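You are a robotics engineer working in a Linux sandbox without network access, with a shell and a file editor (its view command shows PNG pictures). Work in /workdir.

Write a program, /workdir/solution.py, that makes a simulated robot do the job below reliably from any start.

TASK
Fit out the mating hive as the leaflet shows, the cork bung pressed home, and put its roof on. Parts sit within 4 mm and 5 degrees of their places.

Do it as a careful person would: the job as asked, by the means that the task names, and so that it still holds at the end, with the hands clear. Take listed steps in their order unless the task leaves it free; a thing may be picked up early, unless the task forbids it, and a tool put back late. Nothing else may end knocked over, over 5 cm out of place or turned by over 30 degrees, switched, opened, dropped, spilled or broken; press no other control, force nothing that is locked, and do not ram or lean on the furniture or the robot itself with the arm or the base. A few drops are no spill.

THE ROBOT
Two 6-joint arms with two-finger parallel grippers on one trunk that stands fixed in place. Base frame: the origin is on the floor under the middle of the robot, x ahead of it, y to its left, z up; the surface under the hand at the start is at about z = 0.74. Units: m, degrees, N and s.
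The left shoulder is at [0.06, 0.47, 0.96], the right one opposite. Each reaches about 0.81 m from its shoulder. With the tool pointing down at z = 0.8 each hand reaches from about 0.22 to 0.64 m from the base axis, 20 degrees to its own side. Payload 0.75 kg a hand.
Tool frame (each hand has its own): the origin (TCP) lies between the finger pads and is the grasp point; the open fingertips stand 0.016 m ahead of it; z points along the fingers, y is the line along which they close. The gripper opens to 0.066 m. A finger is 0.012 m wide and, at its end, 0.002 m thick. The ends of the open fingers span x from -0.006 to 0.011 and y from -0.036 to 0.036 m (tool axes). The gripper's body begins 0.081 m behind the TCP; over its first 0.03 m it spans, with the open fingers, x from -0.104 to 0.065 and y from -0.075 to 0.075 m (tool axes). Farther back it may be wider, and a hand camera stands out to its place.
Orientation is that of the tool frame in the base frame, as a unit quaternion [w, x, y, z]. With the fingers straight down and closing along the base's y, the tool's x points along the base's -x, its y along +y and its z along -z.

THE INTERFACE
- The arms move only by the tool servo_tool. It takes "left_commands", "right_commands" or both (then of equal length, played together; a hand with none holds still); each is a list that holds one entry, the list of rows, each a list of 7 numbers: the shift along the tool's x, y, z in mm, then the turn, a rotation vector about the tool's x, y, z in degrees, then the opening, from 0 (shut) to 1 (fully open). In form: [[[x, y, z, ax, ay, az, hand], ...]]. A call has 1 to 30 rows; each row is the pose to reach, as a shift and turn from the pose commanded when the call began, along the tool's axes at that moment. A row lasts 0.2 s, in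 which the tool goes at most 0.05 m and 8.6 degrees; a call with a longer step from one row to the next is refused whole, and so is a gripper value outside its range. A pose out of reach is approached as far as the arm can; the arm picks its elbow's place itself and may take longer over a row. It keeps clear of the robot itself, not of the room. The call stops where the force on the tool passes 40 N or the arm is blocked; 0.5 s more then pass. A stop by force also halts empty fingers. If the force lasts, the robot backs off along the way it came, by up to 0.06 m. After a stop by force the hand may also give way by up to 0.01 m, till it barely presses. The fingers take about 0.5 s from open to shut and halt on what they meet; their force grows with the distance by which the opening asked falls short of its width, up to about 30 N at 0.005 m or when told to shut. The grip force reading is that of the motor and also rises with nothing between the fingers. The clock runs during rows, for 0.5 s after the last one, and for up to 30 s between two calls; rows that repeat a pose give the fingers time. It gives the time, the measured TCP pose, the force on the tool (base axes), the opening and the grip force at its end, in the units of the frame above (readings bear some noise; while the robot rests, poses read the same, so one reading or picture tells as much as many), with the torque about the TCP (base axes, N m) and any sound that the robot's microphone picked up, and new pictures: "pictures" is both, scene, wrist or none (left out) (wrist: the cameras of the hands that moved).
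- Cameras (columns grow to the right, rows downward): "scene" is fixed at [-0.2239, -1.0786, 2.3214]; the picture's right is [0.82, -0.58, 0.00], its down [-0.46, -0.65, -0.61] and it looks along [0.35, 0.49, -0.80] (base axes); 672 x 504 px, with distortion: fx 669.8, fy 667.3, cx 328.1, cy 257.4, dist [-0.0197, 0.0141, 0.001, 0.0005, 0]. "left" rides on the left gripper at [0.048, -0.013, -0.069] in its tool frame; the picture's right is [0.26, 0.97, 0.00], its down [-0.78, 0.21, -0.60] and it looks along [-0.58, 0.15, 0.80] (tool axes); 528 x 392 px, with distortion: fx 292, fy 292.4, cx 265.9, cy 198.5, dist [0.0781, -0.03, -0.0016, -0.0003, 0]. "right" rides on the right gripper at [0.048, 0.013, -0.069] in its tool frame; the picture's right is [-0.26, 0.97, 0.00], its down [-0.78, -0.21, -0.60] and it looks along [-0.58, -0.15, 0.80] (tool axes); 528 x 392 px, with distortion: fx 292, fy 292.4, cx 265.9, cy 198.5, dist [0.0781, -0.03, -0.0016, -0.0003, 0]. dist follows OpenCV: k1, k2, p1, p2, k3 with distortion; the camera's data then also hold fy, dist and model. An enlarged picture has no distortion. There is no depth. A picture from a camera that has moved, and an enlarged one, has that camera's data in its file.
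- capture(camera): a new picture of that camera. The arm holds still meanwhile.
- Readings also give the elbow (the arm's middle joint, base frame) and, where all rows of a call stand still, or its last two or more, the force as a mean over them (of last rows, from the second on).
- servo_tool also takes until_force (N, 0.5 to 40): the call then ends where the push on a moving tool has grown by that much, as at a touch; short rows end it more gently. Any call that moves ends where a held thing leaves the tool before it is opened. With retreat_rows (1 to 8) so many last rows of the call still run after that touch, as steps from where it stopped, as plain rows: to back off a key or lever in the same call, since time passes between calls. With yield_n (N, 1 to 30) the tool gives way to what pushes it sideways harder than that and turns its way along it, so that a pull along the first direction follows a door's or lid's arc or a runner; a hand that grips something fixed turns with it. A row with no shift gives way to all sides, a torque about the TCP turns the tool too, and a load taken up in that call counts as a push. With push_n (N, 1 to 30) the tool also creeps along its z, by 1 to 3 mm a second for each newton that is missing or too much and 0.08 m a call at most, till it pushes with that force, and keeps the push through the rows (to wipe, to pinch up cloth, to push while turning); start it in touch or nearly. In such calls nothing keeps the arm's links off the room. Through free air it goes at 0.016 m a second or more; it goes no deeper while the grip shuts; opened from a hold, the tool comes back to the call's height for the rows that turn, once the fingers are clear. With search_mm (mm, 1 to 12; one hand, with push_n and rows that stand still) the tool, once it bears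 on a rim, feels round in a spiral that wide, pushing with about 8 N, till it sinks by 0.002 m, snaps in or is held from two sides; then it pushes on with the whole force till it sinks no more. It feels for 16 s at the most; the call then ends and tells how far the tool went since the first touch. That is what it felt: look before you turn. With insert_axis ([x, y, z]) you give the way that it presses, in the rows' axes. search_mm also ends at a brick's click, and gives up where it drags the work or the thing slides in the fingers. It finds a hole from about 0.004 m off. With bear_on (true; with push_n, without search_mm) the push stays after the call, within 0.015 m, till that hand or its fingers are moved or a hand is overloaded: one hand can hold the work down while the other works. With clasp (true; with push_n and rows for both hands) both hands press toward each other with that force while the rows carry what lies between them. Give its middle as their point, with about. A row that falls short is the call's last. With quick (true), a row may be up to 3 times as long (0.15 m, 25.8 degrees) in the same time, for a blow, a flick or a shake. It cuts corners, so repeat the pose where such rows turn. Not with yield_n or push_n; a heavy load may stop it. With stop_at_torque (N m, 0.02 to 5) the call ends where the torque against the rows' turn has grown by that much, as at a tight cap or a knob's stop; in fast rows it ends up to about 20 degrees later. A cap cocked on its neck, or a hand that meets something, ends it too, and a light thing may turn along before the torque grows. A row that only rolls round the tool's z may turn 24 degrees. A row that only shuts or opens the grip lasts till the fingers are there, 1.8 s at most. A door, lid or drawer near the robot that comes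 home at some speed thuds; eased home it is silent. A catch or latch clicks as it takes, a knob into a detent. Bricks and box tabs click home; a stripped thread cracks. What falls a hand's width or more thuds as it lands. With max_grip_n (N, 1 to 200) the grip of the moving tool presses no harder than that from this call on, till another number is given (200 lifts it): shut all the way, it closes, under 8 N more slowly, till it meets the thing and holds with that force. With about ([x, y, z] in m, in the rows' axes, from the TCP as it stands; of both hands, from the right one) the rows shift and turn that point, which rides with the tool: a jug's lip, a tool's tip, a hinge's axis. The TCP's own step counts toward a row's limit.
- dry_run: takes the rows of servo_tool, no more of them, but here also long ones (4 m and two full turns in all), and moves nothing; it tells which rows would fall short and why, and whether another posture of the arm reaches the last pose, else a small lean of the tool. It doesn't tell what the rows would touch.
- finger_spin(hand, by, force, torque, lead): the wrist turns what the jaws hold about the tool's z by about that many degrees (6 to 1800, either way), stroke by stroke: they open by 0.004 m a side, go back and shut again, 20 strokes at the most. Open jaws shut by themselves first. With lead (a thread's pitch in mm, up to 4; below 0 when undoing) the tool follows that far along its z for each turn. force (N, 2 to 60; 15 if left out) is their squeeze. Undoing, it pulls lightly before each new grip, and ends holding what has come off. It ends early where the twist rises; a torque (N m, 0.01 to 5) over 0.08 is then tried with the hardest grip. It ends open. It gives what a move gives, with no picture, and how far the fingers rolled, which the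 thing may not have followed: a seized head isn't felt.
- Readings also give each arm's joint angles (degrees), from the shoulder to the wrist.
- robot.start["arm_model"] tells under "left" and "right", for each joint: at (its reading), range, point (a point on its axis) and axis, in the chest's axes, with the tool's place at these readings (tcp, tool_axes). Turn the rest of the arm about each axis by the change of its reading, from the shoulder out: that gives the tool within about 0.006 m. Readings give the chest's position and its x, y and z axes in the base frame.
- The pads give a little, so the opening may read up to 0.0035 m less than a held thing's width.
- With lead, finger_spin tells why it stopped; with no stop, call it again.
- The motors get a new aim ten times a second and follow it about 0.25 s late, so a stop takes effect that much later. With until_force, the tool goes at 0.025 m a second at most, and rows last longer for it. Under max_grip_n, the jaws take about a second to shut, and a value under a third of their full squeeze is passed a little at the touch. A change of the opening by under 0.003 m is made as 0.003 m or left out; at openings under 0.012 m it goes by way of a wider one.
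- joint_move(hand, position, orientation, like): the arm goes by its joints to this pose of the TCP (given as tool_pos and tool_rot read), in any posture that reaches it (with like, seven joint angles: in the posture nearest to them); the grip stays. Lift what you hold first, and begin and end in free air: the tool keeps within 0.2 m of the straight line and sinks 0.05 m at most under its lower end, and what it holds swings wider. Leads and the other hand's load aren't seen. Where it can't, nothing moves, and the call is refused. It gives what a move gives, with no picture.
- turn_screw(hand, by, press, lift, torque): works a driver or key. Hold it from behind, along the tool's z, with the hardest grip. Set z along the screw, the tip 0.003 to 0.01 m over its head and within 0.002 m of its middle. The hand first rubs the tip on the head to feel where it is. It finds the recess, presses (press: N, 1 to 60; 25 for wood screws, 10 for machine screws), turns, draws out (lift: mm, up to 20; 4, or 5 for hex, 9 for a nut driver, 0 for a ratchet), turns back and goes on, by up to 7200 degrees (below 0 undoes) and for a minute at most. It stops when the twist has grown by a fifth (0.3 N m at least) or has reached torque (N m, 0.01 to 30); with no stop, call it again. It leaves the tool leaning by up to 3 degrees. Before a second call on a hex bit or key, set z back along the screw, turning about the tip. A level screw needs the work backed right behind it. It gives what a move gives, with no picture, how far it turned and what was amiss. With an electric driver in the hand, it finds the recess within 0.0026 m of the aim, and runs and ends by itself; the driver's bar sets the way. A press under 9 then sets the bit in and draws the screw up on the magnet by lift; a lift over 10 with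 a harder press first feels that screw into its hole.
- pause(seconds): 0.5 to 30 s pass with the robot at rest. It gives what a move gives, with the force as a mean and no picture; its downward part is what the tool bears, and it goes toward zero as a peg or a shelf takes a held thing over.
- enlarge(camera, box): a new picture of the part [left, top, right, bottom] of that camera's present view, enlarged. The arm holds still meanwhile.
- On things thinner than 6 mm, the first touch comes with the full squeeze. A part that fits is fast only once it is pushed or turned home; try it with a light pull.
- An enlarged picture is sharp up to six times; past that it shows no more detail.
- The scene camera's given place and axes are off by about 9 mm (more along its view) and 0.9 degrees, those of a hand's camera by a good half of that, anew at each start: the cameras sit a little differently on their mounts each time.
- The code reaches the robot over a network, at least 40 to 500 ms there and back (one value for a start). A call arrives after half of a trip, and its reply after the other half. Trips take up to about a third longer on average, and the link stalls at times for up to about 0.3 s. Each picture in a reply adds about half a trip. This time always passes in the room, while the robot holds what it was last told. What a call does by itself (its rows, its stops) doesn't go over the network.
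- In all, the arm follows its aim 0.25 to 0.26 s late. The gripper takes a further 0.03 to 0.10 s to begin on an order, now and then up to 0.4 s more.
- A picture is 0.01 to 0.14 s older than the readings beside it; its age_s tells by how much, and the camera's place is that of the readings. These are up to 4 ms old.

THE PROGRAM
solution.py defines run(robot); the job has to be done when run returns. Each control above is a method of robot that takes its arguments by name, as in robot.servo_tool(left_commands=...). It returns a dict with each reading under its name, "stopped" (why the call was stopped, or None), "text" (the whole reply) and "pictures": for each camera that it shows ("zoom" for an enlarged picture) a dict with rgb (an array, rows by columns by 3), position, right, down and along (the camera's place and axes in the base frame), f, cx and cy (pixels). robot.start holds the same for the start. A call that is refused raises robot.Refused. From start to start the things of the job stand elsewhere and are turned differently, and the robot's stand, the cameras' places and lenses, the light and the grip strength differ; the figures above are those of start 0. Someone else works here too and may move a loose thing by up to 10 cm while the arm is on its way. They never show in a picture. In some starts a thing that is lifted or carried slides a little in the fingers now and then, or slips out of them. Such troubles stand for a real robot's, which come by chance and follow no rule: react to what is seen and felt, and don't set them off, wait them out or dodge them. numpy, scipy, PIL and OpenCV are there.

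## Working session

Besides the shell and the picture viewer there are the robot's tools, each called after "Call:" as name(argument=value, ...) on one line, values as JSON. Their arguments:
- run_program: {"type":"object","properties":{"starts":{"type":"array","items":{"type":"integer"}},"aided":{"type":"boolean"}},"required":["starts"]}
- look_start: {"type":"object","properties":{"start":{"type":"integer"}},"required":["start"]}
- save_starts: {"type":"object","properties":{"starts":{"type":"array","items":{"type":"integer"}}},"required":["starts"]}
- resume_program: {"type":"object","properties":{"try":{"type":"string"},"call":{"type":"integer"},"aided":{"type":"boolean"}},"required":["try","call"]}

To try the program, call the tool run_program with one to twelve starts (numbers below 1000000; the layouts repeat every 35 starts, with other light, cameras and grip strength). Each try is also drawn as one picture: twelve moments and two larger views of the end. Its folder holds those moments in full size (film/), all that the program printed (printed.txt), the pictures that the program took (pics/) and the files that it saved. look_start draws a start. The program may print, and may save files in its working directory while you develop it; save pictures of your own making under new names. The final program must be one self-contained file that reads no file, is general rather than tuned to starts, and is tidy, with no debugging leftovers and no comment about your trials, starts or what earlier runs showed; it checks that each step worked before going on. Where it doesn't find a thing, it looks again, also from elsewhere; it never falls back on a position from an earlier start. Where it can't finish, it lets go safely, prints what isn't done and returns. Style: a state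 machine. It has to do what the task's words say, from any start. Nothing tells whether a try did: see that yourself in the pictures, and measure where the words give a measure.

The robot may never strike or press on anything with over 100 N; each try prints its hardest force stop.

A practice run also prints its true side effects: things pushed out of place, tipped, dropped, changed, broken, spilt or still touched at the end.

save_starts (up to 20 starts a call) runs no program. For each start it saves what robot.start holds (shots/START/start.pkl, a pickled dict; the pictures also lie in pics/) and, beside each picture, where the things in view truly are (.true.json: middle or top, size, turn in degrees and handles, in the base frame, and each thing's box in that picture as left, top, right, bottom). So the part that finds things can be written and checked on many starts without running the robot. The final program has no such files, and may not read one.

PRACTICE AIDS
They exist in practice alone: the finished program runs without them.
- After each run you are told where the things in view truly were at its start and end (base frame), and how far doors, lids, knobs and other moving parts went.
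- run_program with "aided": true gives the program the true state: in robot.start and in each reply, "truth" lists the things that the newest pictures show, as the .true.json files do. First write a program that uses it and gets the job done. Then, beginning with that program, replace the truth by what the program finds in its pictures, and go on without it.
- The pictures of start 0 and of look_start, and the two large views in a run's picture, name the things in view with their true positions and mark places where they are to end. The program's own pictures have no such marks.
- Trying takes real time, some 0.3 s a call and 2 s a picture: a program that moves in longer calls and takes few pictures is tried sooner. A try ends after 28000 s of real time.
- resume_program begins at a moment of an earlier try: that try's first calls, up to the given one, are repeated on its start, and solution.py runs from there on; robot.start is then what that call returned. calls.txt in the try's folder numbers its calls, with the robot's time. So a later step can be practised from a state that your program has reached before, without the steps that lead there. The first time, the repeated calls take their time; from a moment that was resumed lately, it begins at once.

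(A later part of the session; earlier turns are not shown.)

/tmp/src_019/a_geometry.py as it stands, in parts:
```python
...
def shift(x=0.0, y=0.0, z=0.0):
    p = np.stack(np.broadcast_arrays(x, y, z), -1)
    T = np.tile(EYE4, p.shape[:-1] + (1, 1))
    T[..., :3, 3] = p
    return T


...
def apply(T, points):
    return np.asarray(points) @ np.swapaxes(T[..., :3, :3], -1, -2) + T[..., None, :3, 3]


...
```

```bash
cd /workdir && sed -n 105,321p src/e_arm.py; cat off.sh; cat build.py
```

```text
class Stopped(Exception):
    """The robot cut a move short."""


class Arm:
    """One arm. It aims past each joint's friction, and learns how far from every free move."""
    SWAY = spread(0.4, 0.12)

    def __init__(self, robot, belief, side):
        self.robot, self.side, self.sign = robot, side, 1 if side == 'left' else -1
        model = robot.start['arm_model'][side]
        self.shoulder = shift(*1000 * (np.array(robot.start['chest position']) + model['point'][1]))
        tool = self.tool_reading(robot.start)
        self.mount = inv(tool) @ camera_reading(robot.start['pictures'][side])
        self.base = Node(belief, None, self.shoulder, spread(2.5, 0.28))
        self.joints = Joints(belief, self.base, joint_angles(inv(self.shoulder) @ tool))
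        self.flange = Node(belief, self.joints, EYE4, spread(1.3, 0.15))
        self.tool = Node(belief, self.flange, EYE4, self.SWAY)
        self.camera = Node(belief, self.tool, self.mount, spread((3, 3, 7), 0.4))
        self.opening, self.jaws = 1000 * robot.start[side + '_opening'], OPEN
        self.other = self.held = self.grip = None
        self.calibrated = self.creeping = self.snapped = False
        self.wider, self.play_doubt = np.zeros(6), np.tile(np.diag([0.5, 0.02]), (6, 1, 1))
        self.aim = self.q + self.play(self.q)[0]
        self.fingers = [Shape(finger_solids(side, 0, 0.7), gap=50) for side in (-1, 1)]
        y = -13 * self.sign
        self.palm = Shape([(cuboid(*size), 'hand') for size in (
            (-20, 20, -73, 73, -101, -72), (-30, 30, -30, 30, -215, -100), (-106, -20, -24, 24, -133, -90),
            (20, 66, y - 9, y + 9, -88, -66))], gap=50)
        self.link = Shape([(cuboid(-28, 28, -35, 35, -30, FORE), 'link')], gap=100)
        self.palm_balls = np.array([(0, v, -87, 24) for v in range(-56, 57, 28)] + [(0, 0, z, 38) for z in range(-125, -210, -25)]
                                   + [(-82, v, -111, 32) for v in (-8, 8)] + [(-45, 0, -115, 22), (55, y, -77, 16), (32, y, -80, 12)], float)

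    # -- where the arm is, and where it would be

    @property
    def q(self):
        return self.joints.readings

    def tool_reading(self, reply):
        w, x, y, z = reply[self.side + '_tool_rot']
        return pose(1000 * np.array(reply[self.side + '_tool_pos']), Rotation.from_quat([x, y, z, w]).as_matrix())

    def read(self, reply):
        q = joint_angles(inv(self.shoulder) @ self.tool_reading(reply))
        keep = np.exp(-norm(q - self.q) / 40)
        self.tool.local = exp6(keep * log6(self.tool.local))
        self.tool.loosen((1 - keep ** 2) * self.SWAY, keep)
        self.joints.readings, self.opening = q, 1000 * reply[self.side + '_opening']
        self.joints.nudge(0)

    def unlearn(self):
        """Drop what the pictures have taught about how the arm and its camera differ from their readings."""
        self.calibrated = False
        for node in (self.base, self.joints, self.flange, self.camera):
            node.reset()

    def frames(self, q):
        """Upper arm, forearm and tool as they truly stand at these readings."""
        frames = joint_frames(q + self.joints.error(q))
        return self.base.local @ frames[1], self.base.local @ frames[2], self.base.local @ frames[6] @ self.flange.local @ self.tool.local

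    def solve(self, T):
        """The readings at which the tool truly is at T."""
        q = joint_angles(inv(self.base.local) @ T @ inv(self.flange.local @ self.tool.local))
        return q - self.joints.error(q - self.joints.errors[:6])

    def hand_bodies(self, tool, opening):
        return [(shape, tool @ shift(y=side * opening / 2)) for shape, side in zip(self.fingers, (-1, 1))] + [(self.palm, tool)]

    def bodies(self, q=None, fingers_only=False):
        upper, fore, tool = self.frames(self.q if q is None else q)
        hand = self.hand_bodies(tool, self.opening)
        return hand[:2] if fingers_only else hand + [(self.link, upper), (self.link, fore)]

    def hand_balls(self, opening):
        """Centres and radii of balls that cover the hand, in the tool's frame."""
        tips = finger_balls(round(opening))
        return np.vstack([tips, self.palm_balls[:, :3]]), np.r_[np.zeros(len(tips)), self.palm_balls[:, 3] + 3]

    def balls(self, q, opening):
        (upper, fore, tool), (hand, radii) = self.frames(q), self.hand_balls(opening)
        along = shift(z=np.arange(0, FORE, 50))[:, :3, 3]
        centres = np.concatenate([apply(tool, hand), apply(fore, along), apply(upper, along[2:])], -2)
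        return centres, np.r_[radii, np.full(2 * len(along) - 2, 47)]

    def laden_balls(self, q, opening=None):
        """Balls that cover the arm at each set of readings, with points all over what it holds."""
        centres, radii = self.balls(q, self.opening if opening is None else opening)
        if self.held:
            probes = apply(self.frames(q)[2] @ self.held.local, self.held.shape.probes)
            centres, radii = np.concatenate([centres, probes], -2), np.r_[radii, np.zeros(probes.shape[-2])]
        return centres, radii

    # -- moving

    def play(self, q):
        """Middle and half width of the band of (aim - reading) within which each joint sticks."""
        lean = np.sin(np.radians(q[1] + BEND)) - 0.5
        return (np.array([0, -1.38 - 1.2 * lean, -0.46, 0, 0.1, 0]),
                np.array([0.19, 1.19 + 0.62 * lean, 0.47, 0.14, 0.24, 0.13]) + self.wider)

    def learn(self, miss, way, travel):
        """Correct the notions of the aim and of the play from how far the driven joints missed."""
        for j in range(6):
            P, h = self.play_doubt[j], np.array([1.0, -way[j]])
            P += np.diag([0.002 + (0.004 * travel) ** 2, 0.0002])
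            if way[j]:
                gain = P @ h / (h @ P @ h + 0.015 + min(0.06, (0.01 * travel) ** 2))
                self.aim[j] += gain[0] * miss[j]
                self.wider[j] = np.clip(self.wider[j] + gain[1] * miss[j], -0.12, 0.4)
                P -= np.outer(gain, h @ P)

    def lose_aim(self):
        """The robot has changed the aim by itself, to about where the arm is."""
        self.aim = self.q + self.play(self.q)[0]
        self.play_doubt[:, 0, 0] += 0.5

    def send(self, aims, jaws, **options):
        """Play the aims as rows, in as few calls as they fit."""
        poses = joint_frames(np.vstack([self.aim, aims]))[-1]
        first = 0
        while first < len(aims):
            twists = np.array([log6(inv(poses[first]) @ T) for T in poses[first + 1:first + 31]])
            count = int(np.cumprod(norm(twists[:, 3:], axis=1) < 2.9).sum())
            rows = np.c_[twists[:count, :3], np.degrees(twists[:count, 3:]), np.clip(jaws[first:first + count] / OPEN, 0, 1)]
            reply = self.robot.servo_tool(**{self.side + '_commands': [rows.tolist()]}, **options)
            first += count
            self.aim, self.jaws, self.creeping = np.array(aims[first - 1]), jaws[first - 1], True
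            self.snapped |= 'snap' in reply['text']
            for arm in (self, self.other):
                arm.read(reply)
            if reply['stopped']:
                self.lose_aim()
                raise Stopped(reply['stopped'])

    def drive(self, path, jaws=None, free=True, hold=1):
        """Lead the readings through the path, one row for each of its points. The jaws narrow early and widen late."""
        start = q = self.q
        aim, aims, way = self.aim, [], np.zeros(6)
        for goal in path:
            middle, half = self.play(goal)
            step = np.sign(goal - q) * (np.abs(goal - q) > 0.06)
            if not aims:
                aim = q + middle + np.where(step != 0, step * half, np.clip(aim - q - middle, -half, half))
                aims.append(aim)
            aim = np.where(step != 0, goal + middle + step * half, aim)
            q, way = np.where(step != 0, goal, q), np.where(step != 0, step, way)
            aims.append(aim)
        aims = subdivided(np.vstack([self.aim, aims, [aim] * hold]), 46, 8)
        jaws = self.jaws if jaws is None else jaws
        self.send(aims, np.where(2 * np.arange(1, len(aims) + 1) < len(aims), min(jaws, self.jaws), jaws))
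        if free:
            self.learn(self.q - q, way, norm(q - start))

    def swing(self, waypoints, jaws=None):
        """Go through joint-space waypoints, starting and ending gently."""
        fine = subdivided(np.vstack([self.q, waypoints]), 4, 1)
        fine = np.vstack([self.q, fine])
        effort = np.r_[0, np.cumsum(row_shares(fine, *((26, 6) if self.held else (36, 7.2))))]
        count = int(effort[-1] + 2.5)
        speed = np.minimum(1, np.minimum(np.arange(count) + 0.8, np.arange(count)[::-1] + 0.4) / 2)
        marks = effort[-1] * np.cumsum(speed) / speed.sum()
        self.drive(np.stack([np.interp(marks, effort, angle) for angle in fine.T], 1), jaws)

    def glide(self, T, step=12.0, **options):
        """Take the tool along a straight line to T, at about step a row."""
        length, angle = apart(self.tool.pose, T)
        count = int(max(length / step, angle / 4) + 1.5)
        shares = np.linspace(0, 1, count + 1)[1:]
        path = self.solve(between(self.tool.pose, T, shares + 0.15 * np.sin(np.pi * shares) * shares))
        if (path[:, 2] < BEND + 8).any():
            raise Stopped('out of reach')
        self.drive(path, **options)

    def miss(self, T):
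        """How far the held thing, or else the fingertips, are at worst from where the pose T would have them."""
        points = apply(self.held.local, self.held.shape.corners) if self.held else cuboid(-15, 15, -15, 15, -15, 15)
        return norm((apply(self.tool.pose, points) - apply(T, points)) * (1, 1, 0.5), axis=1).max()

    def settle(self, T, tolerance=0.7, tries=6):
        """Nudge the tool until it is at T; the tolerance grows with each try."""
        for k in range(tries):
            if self.miss(T) < tolerance + 0.08 * k:
                return
            self.glide(T)

    def has(self, grip):
        """Whether the shut jaws stand as far apart as they would on this grip."""
        return max(grip.width - 5.5, 0.3) < self.opening < grip.width + 3

    def push(self, force):
        """Push straight down with this force."""
        axis = -self.tool.pose[2, :3]
        self.send(np.tile(self.aim, (15, 1)), np.full(15, self.jaws), push_n=force, insert_axis=axis.tolist())
        self.lose_aim()

    def set_jaws(self, opening, rows=2):
        self.send(np.tile(self.aim, (rows, 1)), np.full(rows, float(opening)))


def row_shares(path, length, angle):
    """How many rows of this length or angle each step of a joint-space path needs."""
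    tools = joint_frames(path)[-1]
    steps = inv(tools[:-1]) @ tools[1:]
    turned = np.degrees(np.arccos(np.clip((np.trace(steps, axis1=1, axis2=2) - 2) / 2, -1, 1)))
    return np.max([norm(steps[:, :3, 3], axis=1) / length, turned / angle, np.abs(np.diff(path, axis=0)).max(1) / (1.3 * angle)], 0)


def subdivided(path, length, angle):
    """The path, less its first point, with steps no larger than this length and angle at the tool."""
    return np.vstack([np.linspace(a, b, int(n) + 2)[1:] for a, b, n in zip(path, path[1:], row_shares(path, length, angle))])


def camera_reading(picture):
    axes = np.c_[picture['right'], picture['down'], picture['along']]
    return pose(1000 * np.array(picture['position']), Rotation.from_matrix(axes).as_matrix())
#!/bin/bash
# off.sh : build dev/offline_solution.py (with the truth cheat), leaving solution.py as the hooks build
python3 build.py dev/truth.py dev/hooks.py dev/aided.py >/dev/null && cp solution.py dev/offline_solution.py && python3 build.py dev/truth.py dev/hooks.py
"""build.py [hooks files...] : src/*.py (+hooks) -> solution.py ; always also dev/hive.py (no hooks)"""
import sys,glob
src=''.join(open(f).read() for f in sorted(glob.glob('/workdir/src/[a-z]_*.py')))
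open('/workdir/dev/hive.py','w').write(src)
if len(sys.argv)>1:
    extra=''.join('\n\n'+open(f).read() for f in sys.argv[1:] if f!='final')
    open('/workdir/solution.py','w').write(src+extra)
    print('solution.py',(src+extra).count('\n'),'lines')
```

```bash
cd /workdir && python3 build.py && cd dev && python3 -c "
from hive import *
m=np.array([1.,2,3]); T=shift(1,1,1)
print(apply(T,m), apply(T,m).shape)
stray=np.zeros(2); nudge=(1,0)
off=(apply(T,m)[0]-m)[:2]; print(off, np.clip(stray+0.4*(off-nudge),-1.5,1.5), shift(*(nudge-stray)))
" && grep -n "middle" ../src/a_geometry.py ../src/b_parts.py | head; cd .. && ./off.sh && cd dev && time OMP_NUM_THREADS=1 python3 offline.py 8 | tail -5; python3 osum.py 8
```

```text
[[2. 3. 4.]] (1, 3)
[1. 1.] [0.  0.4] [[1. 0. 0. 1.]
 [0. 1. 0. 0.]
 [0. 0. 1. 0.]
 [0. 0. 0. 1.]]
../src/a_geometry.py:126:        self.middle, self.radius = (self.low + self.high) / 2, norm(self.high - self.low) / 2
../src/a_geometry.py:184:        along = np.clip(((self.middle - points) * ray).sum(1, keepdims=True), 0, length)
../src/a_geometry.py:185:        out = norm(points + along * ray - self.middle, axis=1) < self.radius
../src/a_geometry.py:217:        middle = apply(T, shape.middle)[0]
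../src/a_geometry.py:218:        if norm(middle - np.clip(middle, low, high)) < shape.radius + reach:
solution.py 2250 lines
The hive is fitted out and roofed.
fitted 12 troubles 0 calls 276 cpu 58
8 635.4999999999994
8 stager 7s feed 0 R0 | floa 0 R0 | floa 0 R12 | excl 11 L35>air R24 | fram 9 L35>air R35 | fram 2 L45 | fram 5 L24 | slid 0 R45 | crow 10 L0>stand L45 | crow 4 L45 | cork 0 R0 | cage 2 R24 | roof 0 R24
real	0m58.361s
user	0m56.764s
sys	0m1.434s
```

```bash
cd /workdir && python3 build.py final && rm -rf /tmp/src_020 && cp -r src /tmp/src_020 && grep -n "open(\|truth\|import " solution.py
```

```text
solution.py 2125 lines
8:from collections import Counter, namedtuple
9:from contextlib import suppress
10:from functools import lru_cache
12:import cv2
13:import numpy as np
14:from scipy.spatial import ConvexHull, cKDTree
15:from scipy.spatial.transform import Rotation
```

Call:
run_program(starts=[20,21,22,23,24,25,26,27,28,29,30,31])

```text
start 20: the program ran to its end; ended at 1027 s after 509 calls; force stops 2, the hardest at 40 N; side effects: none; picture: runs/020_start20/film.png
truly, at the start (base frame, m): hive box middle [0.543, 0.0, 0.805], turned -1.0 degrees; comb frame middle [0.415, 0.293, 0.814], turned -96.0 degrees; comb frame middle [0.41, 0.243, 0.814], turned -96.0 degrees; comb frame middle [0.405, 0.194, 0.814], turned -96.0 degrees; queen excluder middle [0.4, 0.144, 0.809], turned -96.0 degrees; syrup feeder middle [0.439, -0.163, 0.762], turned 58.0 degrees; feeder float middle [0.352, -0.503, 0.758], turned 130.0 degrees; feeder float middle [0.301, -0.203, 0.758], turned 3.0 degrees; entrance slide middle [0.289, -0.328, 0.744], turned 169.0 degrees; crown board middle [0.511, 0.477, 0.752], turned 55.0 degrees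; queen cage middle [0.537, -0.22, 0.773], turned -9.0 degrees; hive roof middle [0.563, -0.374, 0.771], turned -8.0 degrees; cork bung middle [0.38, 0.056, 0.751], turned 110.0 degrees; frame stand middle [0.408, 0.219, 0.802], turned -96.0 degrees; slotted block middle [0.361, -0.352, 0.757], turned -96.0 degrees
truly, at the end (base frame, m): hive box middle [0.382, 0.003, 0.805], turned 0.0 degrees; comb frame middle [0.302, 0.018, 0.814], turned 0.0 degrees; comb frame middle [0.336, 0.019, 0.814], turned 0.0 degrees; comb frame middle [0.372, 0.017, 0.814], turned 180.0 degrees; queen excluder middle [0.406, 0.017, 0.809], turned 0.0 degrees; syrup feeder middle [0.451, 0.018, 0.84], turned 0.0 degrees; feeder float middle [0.451, 0.047, 0.84], turned 40.0 degrees; feeder float middle [0.45, -0.009, 0.84], turned 93.0 degrees; entrance slide middle [0.29, -0.345, 0.744], turned 159.0 degrees; crown board middle [0.511, 0.477, 0.752], turned 55.0 degrees; queen cage middle [0.537, -0.22, 0.773], turned -9.0 degrees; hive roof middle [0.563, -0.374, 0.771], turned -8.0 degrees; cork bung middle [0.429, -0.564, 0.751], turned 125.0 degrees; slotted block middle [0.365, -0.351, 0.757], turned -97.0 degrees
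Not done: slide, crown board, cork, cage, roof (no way to move the slide).

start 21: the program ran to its end; ended at 1781 s after 837 calls; force stops 0; side effects: none; picture: runs/020_start21/film.png
truly, at the start (base frame, m): hive box middle [0.569, -0.125, 0.805], turned -171.0 degrees; comb frame middle [0.542, 0.183, 0.814], turned -84.0 degrees; comb frame middle [0.547, 0.134, 0.814], turned -84.0 degrees; comb frame middle [0.552, 0.084, 0.814], turned -84.0 degrees; queen excluder middle [0.558, 0.034, 0.809], turned -84.0 degrees; syrup feeder middle [0.413, -0.308, 0.762], turned -90.0 degrees; feeder float middle [0.534, -0.278, 0.758], turned -46.0 degrees; feeder float middle [0.423, -0.414, 0.758], turned 150.0 degrees; entrance slide middle [0.357, -0.614, 0.744], turned 84.0 degrees; crown board middle [0.524, 0.384, 0.752], turned 149.0 degrees; queen cage middle [0.468, -0.577, 0.773], turned -126.0 degrees; hive roof middle [0.617, -0.479, 0.771], turned -110.0 degrees; cork bung middle [0.384, 0.039, 0.751], turned -132.0 degrees; frame stand middle [0.55, 0.109, 0.802], turned -84.0 degrees
truly, at the end (base frame, m): hive box middle [0.436, -0.276, 0.805], turned -170.0 degrees; entrance slide middle [0.469, -0.201, 0.796], turned -170.0 degrees; crown board middle [0.439, -0.291, 0.877], turned -170.0 degrees; hive roof middle [0.438, -0.291, 0.892], turned -171.0 degrees; slotted block middle [0.405, -0.505, 0.757], turned -90.0 degrees
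The hive is fitted out and roofed.

start 22: the program ran to its end; ended at 1796 s after 942 calls; force stops 0; side effects: none; picture: runs/020_start22/film.png
truly, at the start (base frame, m): hive box middle [0.62, -0.055, 0.805], turned 171.0 degrees; comb frame middle [0.492, 0.292, 0.814], turned -85.0 degrees; comb frame middle [0.497, 0.242, 0.814], turned -85.0 degrees; comb frame middle [0.501, 0.193, 0.814], turned -85.0 degrees; queen excluder middle [0.505, 0.143, 0.809], turned -85.0 degrees; syrup feeder middle [0.405, -0.21, 0.762], turned -90.0 degrees; feeder float middle [0.393, -0.309, 0.758], turned -133.0 degrees; feeder float middle [0.431, -0.029, 0.758], turned 83.0 degrees; entrance slide middle [0.326, -0.422, 0.744], turned -1.0 degrees; crown board middle [0.509, 0.505, 0.752], turned -65.0 degrees; queen cage middle [0.475, -0.277, 0.773], turned 92.0 degrees; hive roof middle [0.627, -0.33, 0.771], turned -74.0 degrees; cork bung middle [0.36, 0.116, 0.751], turned 73.0 degrees; frame stand middle [0.499, 0.218, 0.802], turned -85.0 degrees; slotted block middle [0.405, -0.405, 0.757], turned -90.0 degrees
truly, at the end (base frame, m): hive box middle [0.42, -0.051, 0.805], turned 170.0 degrees; entrance slide middle [0.477, 0.009, 0.796], turned 170.0 degrees; crown board middle [0.416, -0.065, 0.877], turned 170.0 degrees; hive roof middle [0.417, -0.064, 0.892], turned -10.0 degrees; cork bung middle [0.35, -0.054, 0.876], turned 1.0 degrees; slotted block middle [0.408, -0.405, 0.757], turned -88.0 degrees
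The hive is fitted out and roofed.

start 23: the program ran to its end; ended at 1593 s after 851 calls; force stops 0; side effects: none; picture: runs/020_start23/film.png
truly, at the start (base frame, m): hive box middle [0.462, -0.14, 0.805], turned 167.0 degrees; comb frame middle [0.495, 0.18, 0.814], turned -79.0 degrees; comb frame middle [0.505, 0.131, 0.814], turned -79.0 degrees; comb frame middle [0.514, 0.082, 0.814], turned -79.0 degrees; queen excluder middle [0.524, 0.033, 0.809], turned -79.0 degrees; syrup feeder middle [0.431, -0.321, 0.762], turned -85.0 degrees; feeder float middle [0.377, -0.399, 0.758], turned -31.0 degrees; feeder float middle [0.47, -0.4, 0.758], turned -90.0 degrees; entrance slide middle [0.403, -0.581, 0.744], turned 70.0 degrees; crown board middle [0.513, 0.366, 0.752], turned -18.0 degrees; queen cage middle [0.314, -0.54, 0.773], turned 165.0 degrees; hive roof middle [0.62, -0.434, 0.771], turned 79.0 degrees; cork bung middle [0.309, -0.382, 0.751], turned -135.0 degrees; frame stand middle [0.509, 0.107, 0.802], turned -79.0 degrees
truly, at the end (base frame, m): hive box middle [0.437, -0.245, 0.805], turned 168.0 degrees; entrance slide middle [0.494, -0.186, 0.796], turned 168.0 degrees; crown board middle [0.433, -0.259, 0.877], turned 168.0 degrees; hive roof middle [0.433, -0.26, 0.892], turned 168.0 degrees; slotted block middle [0.44, -0.508, 0.757], turned -93.0 degrees
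The hive is fitted out and roofed.

start 24: the program ran to its end; ended at 641 s after 355 calls; force stops 0; side effects: none; picture: runs/020_start24/film.png
truly, at the start (base frame, m): hive box middle [0.397, -0.13, 0.805], turned -78.0 degrees; comb frame middle [0.39, 0.232, 0.814], turned -75.0 degrees; comb frame middle [0.403, 0.183, 0.814], turned -75.0 degrees; comb frame middle [0.416, 0.135, 0.814], turned -75.0 degrees; queen excluder middle [0.429, 0.087, 0.809], turned -75.0 degrees; syrup feeder middle [0.355, -0.301, 0.762], turned -89.0 degrees; feeder float middle [0.311, -0.394, 0.758], turned -119.0 degrees; feeder float middle [0.561, -0.152, 0.758], turned 173.0 degrees; entrance slide middle [0.288, -0.606, 0.744], turned 76.0 degrees; crown board middle [0.506, 0.42, 0.752], turned 109.0 degrees; queen cage middle [0.374, -0.602, 0.773], turned -164.0 degrees; hive roof middle [0.56, -0.427, 0.771], turned -115.0 degrees; cork bung middle [0.281, 0.089, 0.751], turned -105.0 degrees; frame stand middle [0.41, 0.159, 0.802], turned -75.0 degrees
truly, at the end (base frame, m): hive box middle [0.397, -0.132, 0.805], turned -78.0 degrees; comb frame middle [0.39, 0.231, 0.814], turned -75.0 degrees; comb frame middle [0.403, 0.185, 0.815], turned -75.0 degrees; comb frame middle [0.419, 0.127, 0.811], turned -176.0 degrees; queen excluder middle [0.416, -0.15, 0.809], turned -78.0 degrees; syrup feeder middle [0.427, -0.196, 0.84], turned 102.0 degrees; feeder float middle [0.455, -0.191, 0.84], turned 159.0 degrees; feeder float middle [0.4, -0.202, 0.84], turned 125.0 degrees; entrance slide middle [0.288, -0.606, 0.744], turned 76.0 degrees; crown board middle [0.506, 0.42, 0.752], turned 109.0 degrees; queen cage middle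 [0.374, -0.602, 0.773], turned -164.0 degrees; hive roof middle [0.56, -0.427, 0.771], turned -115.0 degrees; cork bung middle [0.281, 0.089, 0.751], turned -105.0 degrees; slotted block middle [0.355, -0.505, 0.757], turned -90.0 degrees
Not done: frame, frame, frame, slide, crown board, cork, cage, roof (not found: frame).

start 25: the program ran to its end; ended at 1490 s after 875 calls; force stops 0; side effects: none; picture: runs/020_start25/film.png
truly, at the start (base frame, m): hive box middle [0.547, -0.16, 0.805], turned -85.0 degrees; comb frame middle [0.457, 0.169, 0.814], turned -82.0 degrees; comb frame middle [0.464, 0.119, 0.814], turned -82.0 degrees; comb frame middle [0.471, 0.07, 0.814], turned -82.0 degrees; queen excluder middle [0.478, 0.02, 0.809], turned -82.0 degrees; syrup feeder middle [0.456, -0.338, 0.762], turned -74.0 degrees; feeder float middle [0.304, -0.363, 0.758], turned -57.0 degrees; feeder float middle [0.37, -0.138, 0.758], turned -141.0 degrees; entrance slide middle [0.418, -0.463, 0.744], turned -160.0 degrees; crown board middle [0.478, 0.353, 0.752], turned 23.0 degrees; queen cage middle [0.321, -0.64, 0.773], turned -58.0 degrees; hive roof middle [0.639, -0.48, 0.771], turned -80.0 degrees; cork bung middle [0.69, -0.27, 0.751], turned 147.0 degrees; frame stand middle [0.467, 0.094, 0.802], turned -82.0 degrees; slotted block middle [0.405, -0.555, 0.757], turned -90.0 degrees
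truly, at the end (base frame, m): hive box middle [0.512, -0.138, 0.805], turned -86.0 degrees; entrance slide middle [0.44, -0.098, 0.796], turned -86.0 degrees; crown board middle [0.528, -0.137, 0.877], turned -86.0 degrees; hive roof middle [0.527, -0.136, 0.892], turned 94.0 degrees; slotted block middle [0.405, -0.555, 0.757], turned -91.0 degrees
The hive is fitted out and roofed.

start 26: the program ran to its end; ended at 1898 s after 1028 calls; force stops 0; side effects: none; picture: runs/020_start26/film.png
truly, at the start (base frame, m): hive box middle [0.651, -0.134, 0.805], turned 89.0 degrees; comb frame middle [0.472, 0.098, 0.814], turned -127.0 degrees; comb frame middle [0.442, 0.058, 0.814], turned -127.0 degrees; comb frame middle [0.412, 0.018, 0.814], turned -127.0 degrees; queen excluder middle [0.382, -0.022, 0.809], turned -127.0 degrees; syrup feeder middle [0.495, -0.24, 0.762], turned 152.0 degrees; feeder float middle [0.309, -0.425, 0.758], turned 14.0 degrees; feeder float middle [0.364, -0.349, 0.758], turned 19.0 degrees; entrance slide middle [0.381, -0.671, 0.744], turned 62.0 degrees; crown board middle [0.511, 0.372, 0.752], turned 90.0 degrees; queen cage middle [0.451, -0.392, 0.773], turned -148.0 degrees; hive roof middle [0.628, -0.496, 0.771], turned 8.0 degrees; cork bung middle [0.387, -0.146, 0.751], turned 69.0 degrees; frame stand middle [0.427, 0.038, 0.802], turned -127.0 degrees; slotted block middle [0.405, -0.555, 0.757], turned -90.0 degrees
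truly, at the end (base frame, m): hive box middle [0.474, -0.242, 0.805], turned 89.0 degrees; comb frame middle [0.458, -0.32, 0.814], turned -91.0 degrees; comb frame middle [0.459, -0.287, 0.814], turned 89.0 degrees; comb frame middle [0.459, -0.252, 0.814], turned 89.0 degrees; queen excluder middle [0.461, -0.218, 0.809], turned 89.0 degrees; syrup feeder middle [0.462, -0.173, 0.84], turned 89.0 degrees; feeder float middle [0.435, -0.172, 0.84], turned 103.0 degrees; feeder float middle [0.49, -0.172, 0.84], turned 103.0 degrees; crown board middle [0.46, -0.241, 0.877], turned 89.0 degrees; hive roof middle [0.459, -0.242, 0.892], turned 89.0 degrees; cork bung middle [0.461, -0.173, 0.876], turned 69.0 degrees; slotted block middle [0.405, -0.555, 0.757], turned -91.0 degrees
The hive is fitted out and roofed.

start 27: the program ran to its end; ended at 1434 s after 775 calls; force stops 0; side effects: none; picture: runs/020_start27/film.png
truly, at the start (base frame, m): hive box middle [0.525, 0.034, 0.805], turned -4.0 degrees; comb frame middle [0.383, 0.33, 0.814], turned -76.0 degrees; comb frame middle [0.395, 0.281, 0.814], turned -76.0 degrees; comb frame middle [0.407, 0.233, 0.814], turned -76.0 degrees; queen excluder middle [0.419, 0.184, 0.809], turned -76.0 degrees; syrup feeder middle [0.345, -0.156, 0.762], turned -12.0 degrees; feeder float middle [0.351, -0.469, 0.758], turned 18.0 degrees; feeder float middle [0.439, -0.203, 0.758], turned -164.0 degrees; entrance slide middle [0.323, -0.384, 0.744], turned -179.0 degrees; crown board middle [0.497, 0.511, 0.752], turned 26.0 degrees; queen cage middle [0.337, -0.256, 0.773], turned -18.0 degrees; hive roof middle [0.613, -0.32, 0.771], turned -62.0 degrees; cork bung middle [0.588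, 0.184, 0.751], turned 117.0 degrees; frame stand middle [0.401, 0.257, 0.802], turned -76.0 degrees; slotted block middle [0.405, -0.355, 0.757], turned -90.0 degrees
truly, at the end (base frame, m): hive box middle [0.419, -0.063, 0.805], turned -5.0 degrees; entrance slide middle [0.37, -0.128, 0.796], turned -5.0 degrees; crown board middle [0.42, -0.047, 0.877], turned -5.0 degrees; hive roof middle [0.42, -0.046, 0.892], turned -5.0 degrees; cork bung middle [0.487, -0.052, 0.877], turned 127.0 degrees; slotted block middle [0.404, -0.355, 0.757], turned -90.0 degrees
The hive is fitted out and roofed.

start 28: the program ran to its end; ended at 2120 s after 1125 calls; force stops 0; side effects: none; picture: runs/020_start28/film.png
truly, at the start (base frame, m): hive box middle [0.548, 0.019, 0.805], turned 75.0 degrees; comb frame middle [0.568, 0.378, 0.814], turned -103.0 degrees; comb frame middle [0.556, 0.329, 0.814], turned -103.0 degrees; comb frame middle [0.544, 0.281, 0.814], turned -103.0 degrees; queen excluder middle [0.533, 0.232, 0.809], turned -103.0 degrees; syrup feeder middle [0.471, -0.169, 0.762], turned -91.0 degrees; feeder float middle [0.343, -0.245, 0.758], turned 74.0 degrees; feeder float middle [0.374, -0.037, 0.758], turned -34.0 degrees; entrance slide middle [0.386, -0.428, 0.744], turned 48.0 degrees; crown board middle [0.584, 0.534, 0.752], turned 1.0 degrees; queen cage middle [0.317, -0.446, 0.773], turned 39.0 degrees; hive roof middle [0.633, -0.304, 0.771], turned 87.0 degrees; cork bung middle [0.44, -0.243, 0.751], turned 15.0 degrees; frame stand middle [0.55, 0.305, 0.802], turned -103.0 degrees
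truly, at the end (base frame, m): hive box middle [0.421, -0.087, 0.805], turned 74.0 degrees; comb frame middle [0.384, -0.157, 0.814], turned -106.0 degrees; syrup feeder middle [0.426, -0.016, 0.84], turned -106.0 degrees; feeder float middle [0.452, -0.024, 0.84], turned 25.0 degrees; entrance slide middle [0.475, -0.149, 0.796], turned 74.0 degrees; crown board middle [0.407, -0.082, 0.877], turned 74.0 degrees; hive roof middle [0.408, -0.083, 0.892], turned 74.0 degrees; slotted block middle [0.464, -0.387, 0.757], turned -123.0 degrees
The hive is fitted out and roofed.

start 29: the program ran to its end; ended at 1228 s after 677 calls; force stops 0; side effects: none; picture: runs/020_start29/film.png
truly, at the start (base frame, m): hive box middle [0.453, -0.156, 0.805], turned 20.0 degrees; comb frame middle [0.397, 0.174, 0.814], turned -91.0 degrees; comb frame middle [0.396, 0.124, 0.814], turned -91.0 degrees; comb frame middle [0.395, 0.074, 0.814], turned -91.0 degrees; queen excluder middle [0.394, 0.024, 0.809], turned -91.0 degrees; syrup feeder middle [0.4, -0.318, 0.762], turned 88.0 degrees; feeder float middle [0.37, -0.61, 0.758], turned 21.0 degrees; feeder float middle [0.409, -0.408, 0.758], turned -101.0 degrees; entrance slide middle [0.325, -0.421, 0.744], turned 170.0 degrees; crown board middle [0.467, 0.372, 0.752], turned 8.0 degrees; queen cage middle [0.321, -0.547, 0.773], turned 35.0 degrees; hive roof middle [0.606, -0.464, 0.771], turned -67.0 degrees; cork bung middle [0.623, -0.128, 0.751], turned -5.0 degrees; frame stand middle [0.396, 0.099, 0.802], turned -91.0 degrees; slotted block middle [0.405, -0.505, 0.757], turned -90.0 degrees
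truly, at the end (base frame, m): hive box middle [0.452, -0.115, 0.805], turned 20.0 degrees; comb frame middle [0.374, -0.129, 0.814], turned -160.0 degrees; entrance slide middle [0.434, -0.195, 0.796], turned 20.0 degrees; crown board middle [0.447, -0.102, 0.877], turned 20.0 degrees; hive roof middle [0.447, -0.102, 0.892], turned -160.0 degrees; slotted block middle [0.405, -0.505, 0.757], turned -90.0 degrees
The hive is fitted out and roofed.

start 30: the program ran to its end; ended at 1474 s after 732 calls; force stops 0; side effects: none; picture: runs/020_start30/film.png
truly, at the start (base frame, m): hive box middle [0.515, -0.112, 0.805], turned -86.0 degrees; comb frame middle [0.525, 0.211, 0.814], turned -81.0 degrees; comb frame middle [0.533, 0.162, 0.814], turned -81.0 degrees; comb frame middle [0.54, 0.112, 0.814], turned -81.0 degrees; queen excluder middle [0.548, 0.063, 0.809], turned -81.0 degrees; syrup feeder middle [0.461, -0.341, 0.762], turned 74.0 degrees; feeder float middle [0.707, -0.314, 0.758], turned 174.0 degrees; feeder float middle [0.357, -0.308, 0.758], turned 11.0 degrees; entrance slide middle [0.384, -0.626, 0.744], turned 107.0 degrees; crown board middle [0.442, 0.454, 0.752], turned 110.0 degrees; queen cage middle [0.338, -0.401, 0.773], turned -145.0 degrees; hive roof middle [0.636, -0.529, 0.771], turned 6.0 degrees; cork bung middle [0.387, -0.114, 0.751], turned -1.0 degrees; frame stand middle [0.536, 0.137, 0.802], turned -81.0 degrees
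truly, at the end (base frame, m): hive box middle [0.424, -0.122, 0.805], turned -87.0 degrees; comb frame middle [0.435, -0.042, 0.814], turned 93.0 degrees; syrup feeder middle [0.444, -0.189, 0.84], turned -87.0 degrees; feeder float middle [0.416, -0.191, 0.84], turned -60.0 degrees; entrance slide middle [0.352, -0.081, 0.796], turned -87.0 degrees; crown board middle [0.439, -0.12, 0.877], turned -87.0 degrees; queen cage middle [0.436, -0.058, 0.854], turned 58.0 degrees; hive roof middle [0.439, -0.121, 0.892], turned 93.0 degrees; slotted block middle [0.404, -0.505, 0.757], turned -90.0 degrees
The hive is fitted out and roofed.

start 31: the program ran to its end; ended at 1657 s after 960 calls; force stops 0; side effects: none; picture: runs/020_start31/film.png
truly, at the start (base frame, m): hive box middle [0.494, -0.075, 0.805], turned -149.0 degrees; comb frame middle [0.448, 0.244, 0.814], turned -90.0 degrees; comb frame middle [0.448, 0.194, 0.814], turned -90.0 degrees; comb frame middle [0.448, 0.144, 0.814], turned -90.0 degrees; queen excluder middle [0.448, 0.094, 0.809], turned -90.0 degrees; syrup feeder middle [0.351, -0.264, 0.762], turned 75.0 degrees; feeder float middle [0.354, -0.352, 0.758], turned 172.0 degrees; feeder float middle [0.297, -0.102, 0.758], turned -66.0 degrees; entrance slide middle [0.326, -0.572, 0.744], turned -67.0 degrees; crown board middle [0.493, 0.367, 0.752], turned -169.0 degrees; queen cage middle [0.542, -0.52, 0.773], turned 109.0 degrees; hive roof middle [0.541, -0.354, 0.771], turned -92.0 degrees; cork bung middle [0.308, -0.174, 0.751], turned -112.0 degrees; frame stand middle [0.448, 0.169, 0.802], turned -90.0 degrees; slotted block middle [0.355, -0.455, 0.757], turned -90.0 degrees
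truly, at the end (base frame, m): hive box middle [0.416, -0.128, 0.805], turned -151.0 degrees; comb frame middle [0.492, -0.102, 0.814], turned -151.0 degrees; entrance slide middle [0.421, -0.047, 0.796], turned -151.0 degrees; crown board middle [0.424, -0.14, 0.877], turned -151.0 degrees; queen cage middle [0.478, -0.109, 0.854], turned 26.0 degrees; hive roof middle [0.423, -0.143, 0.892], turned -151.0 degrees; cork bung middle [0.365, -0.173, 0.876], turned 141.0 degrees; slotted block middle [0.355, -0.455, 0.757], turned -90.0 degrees
The hive is fitted out and roofed.
```

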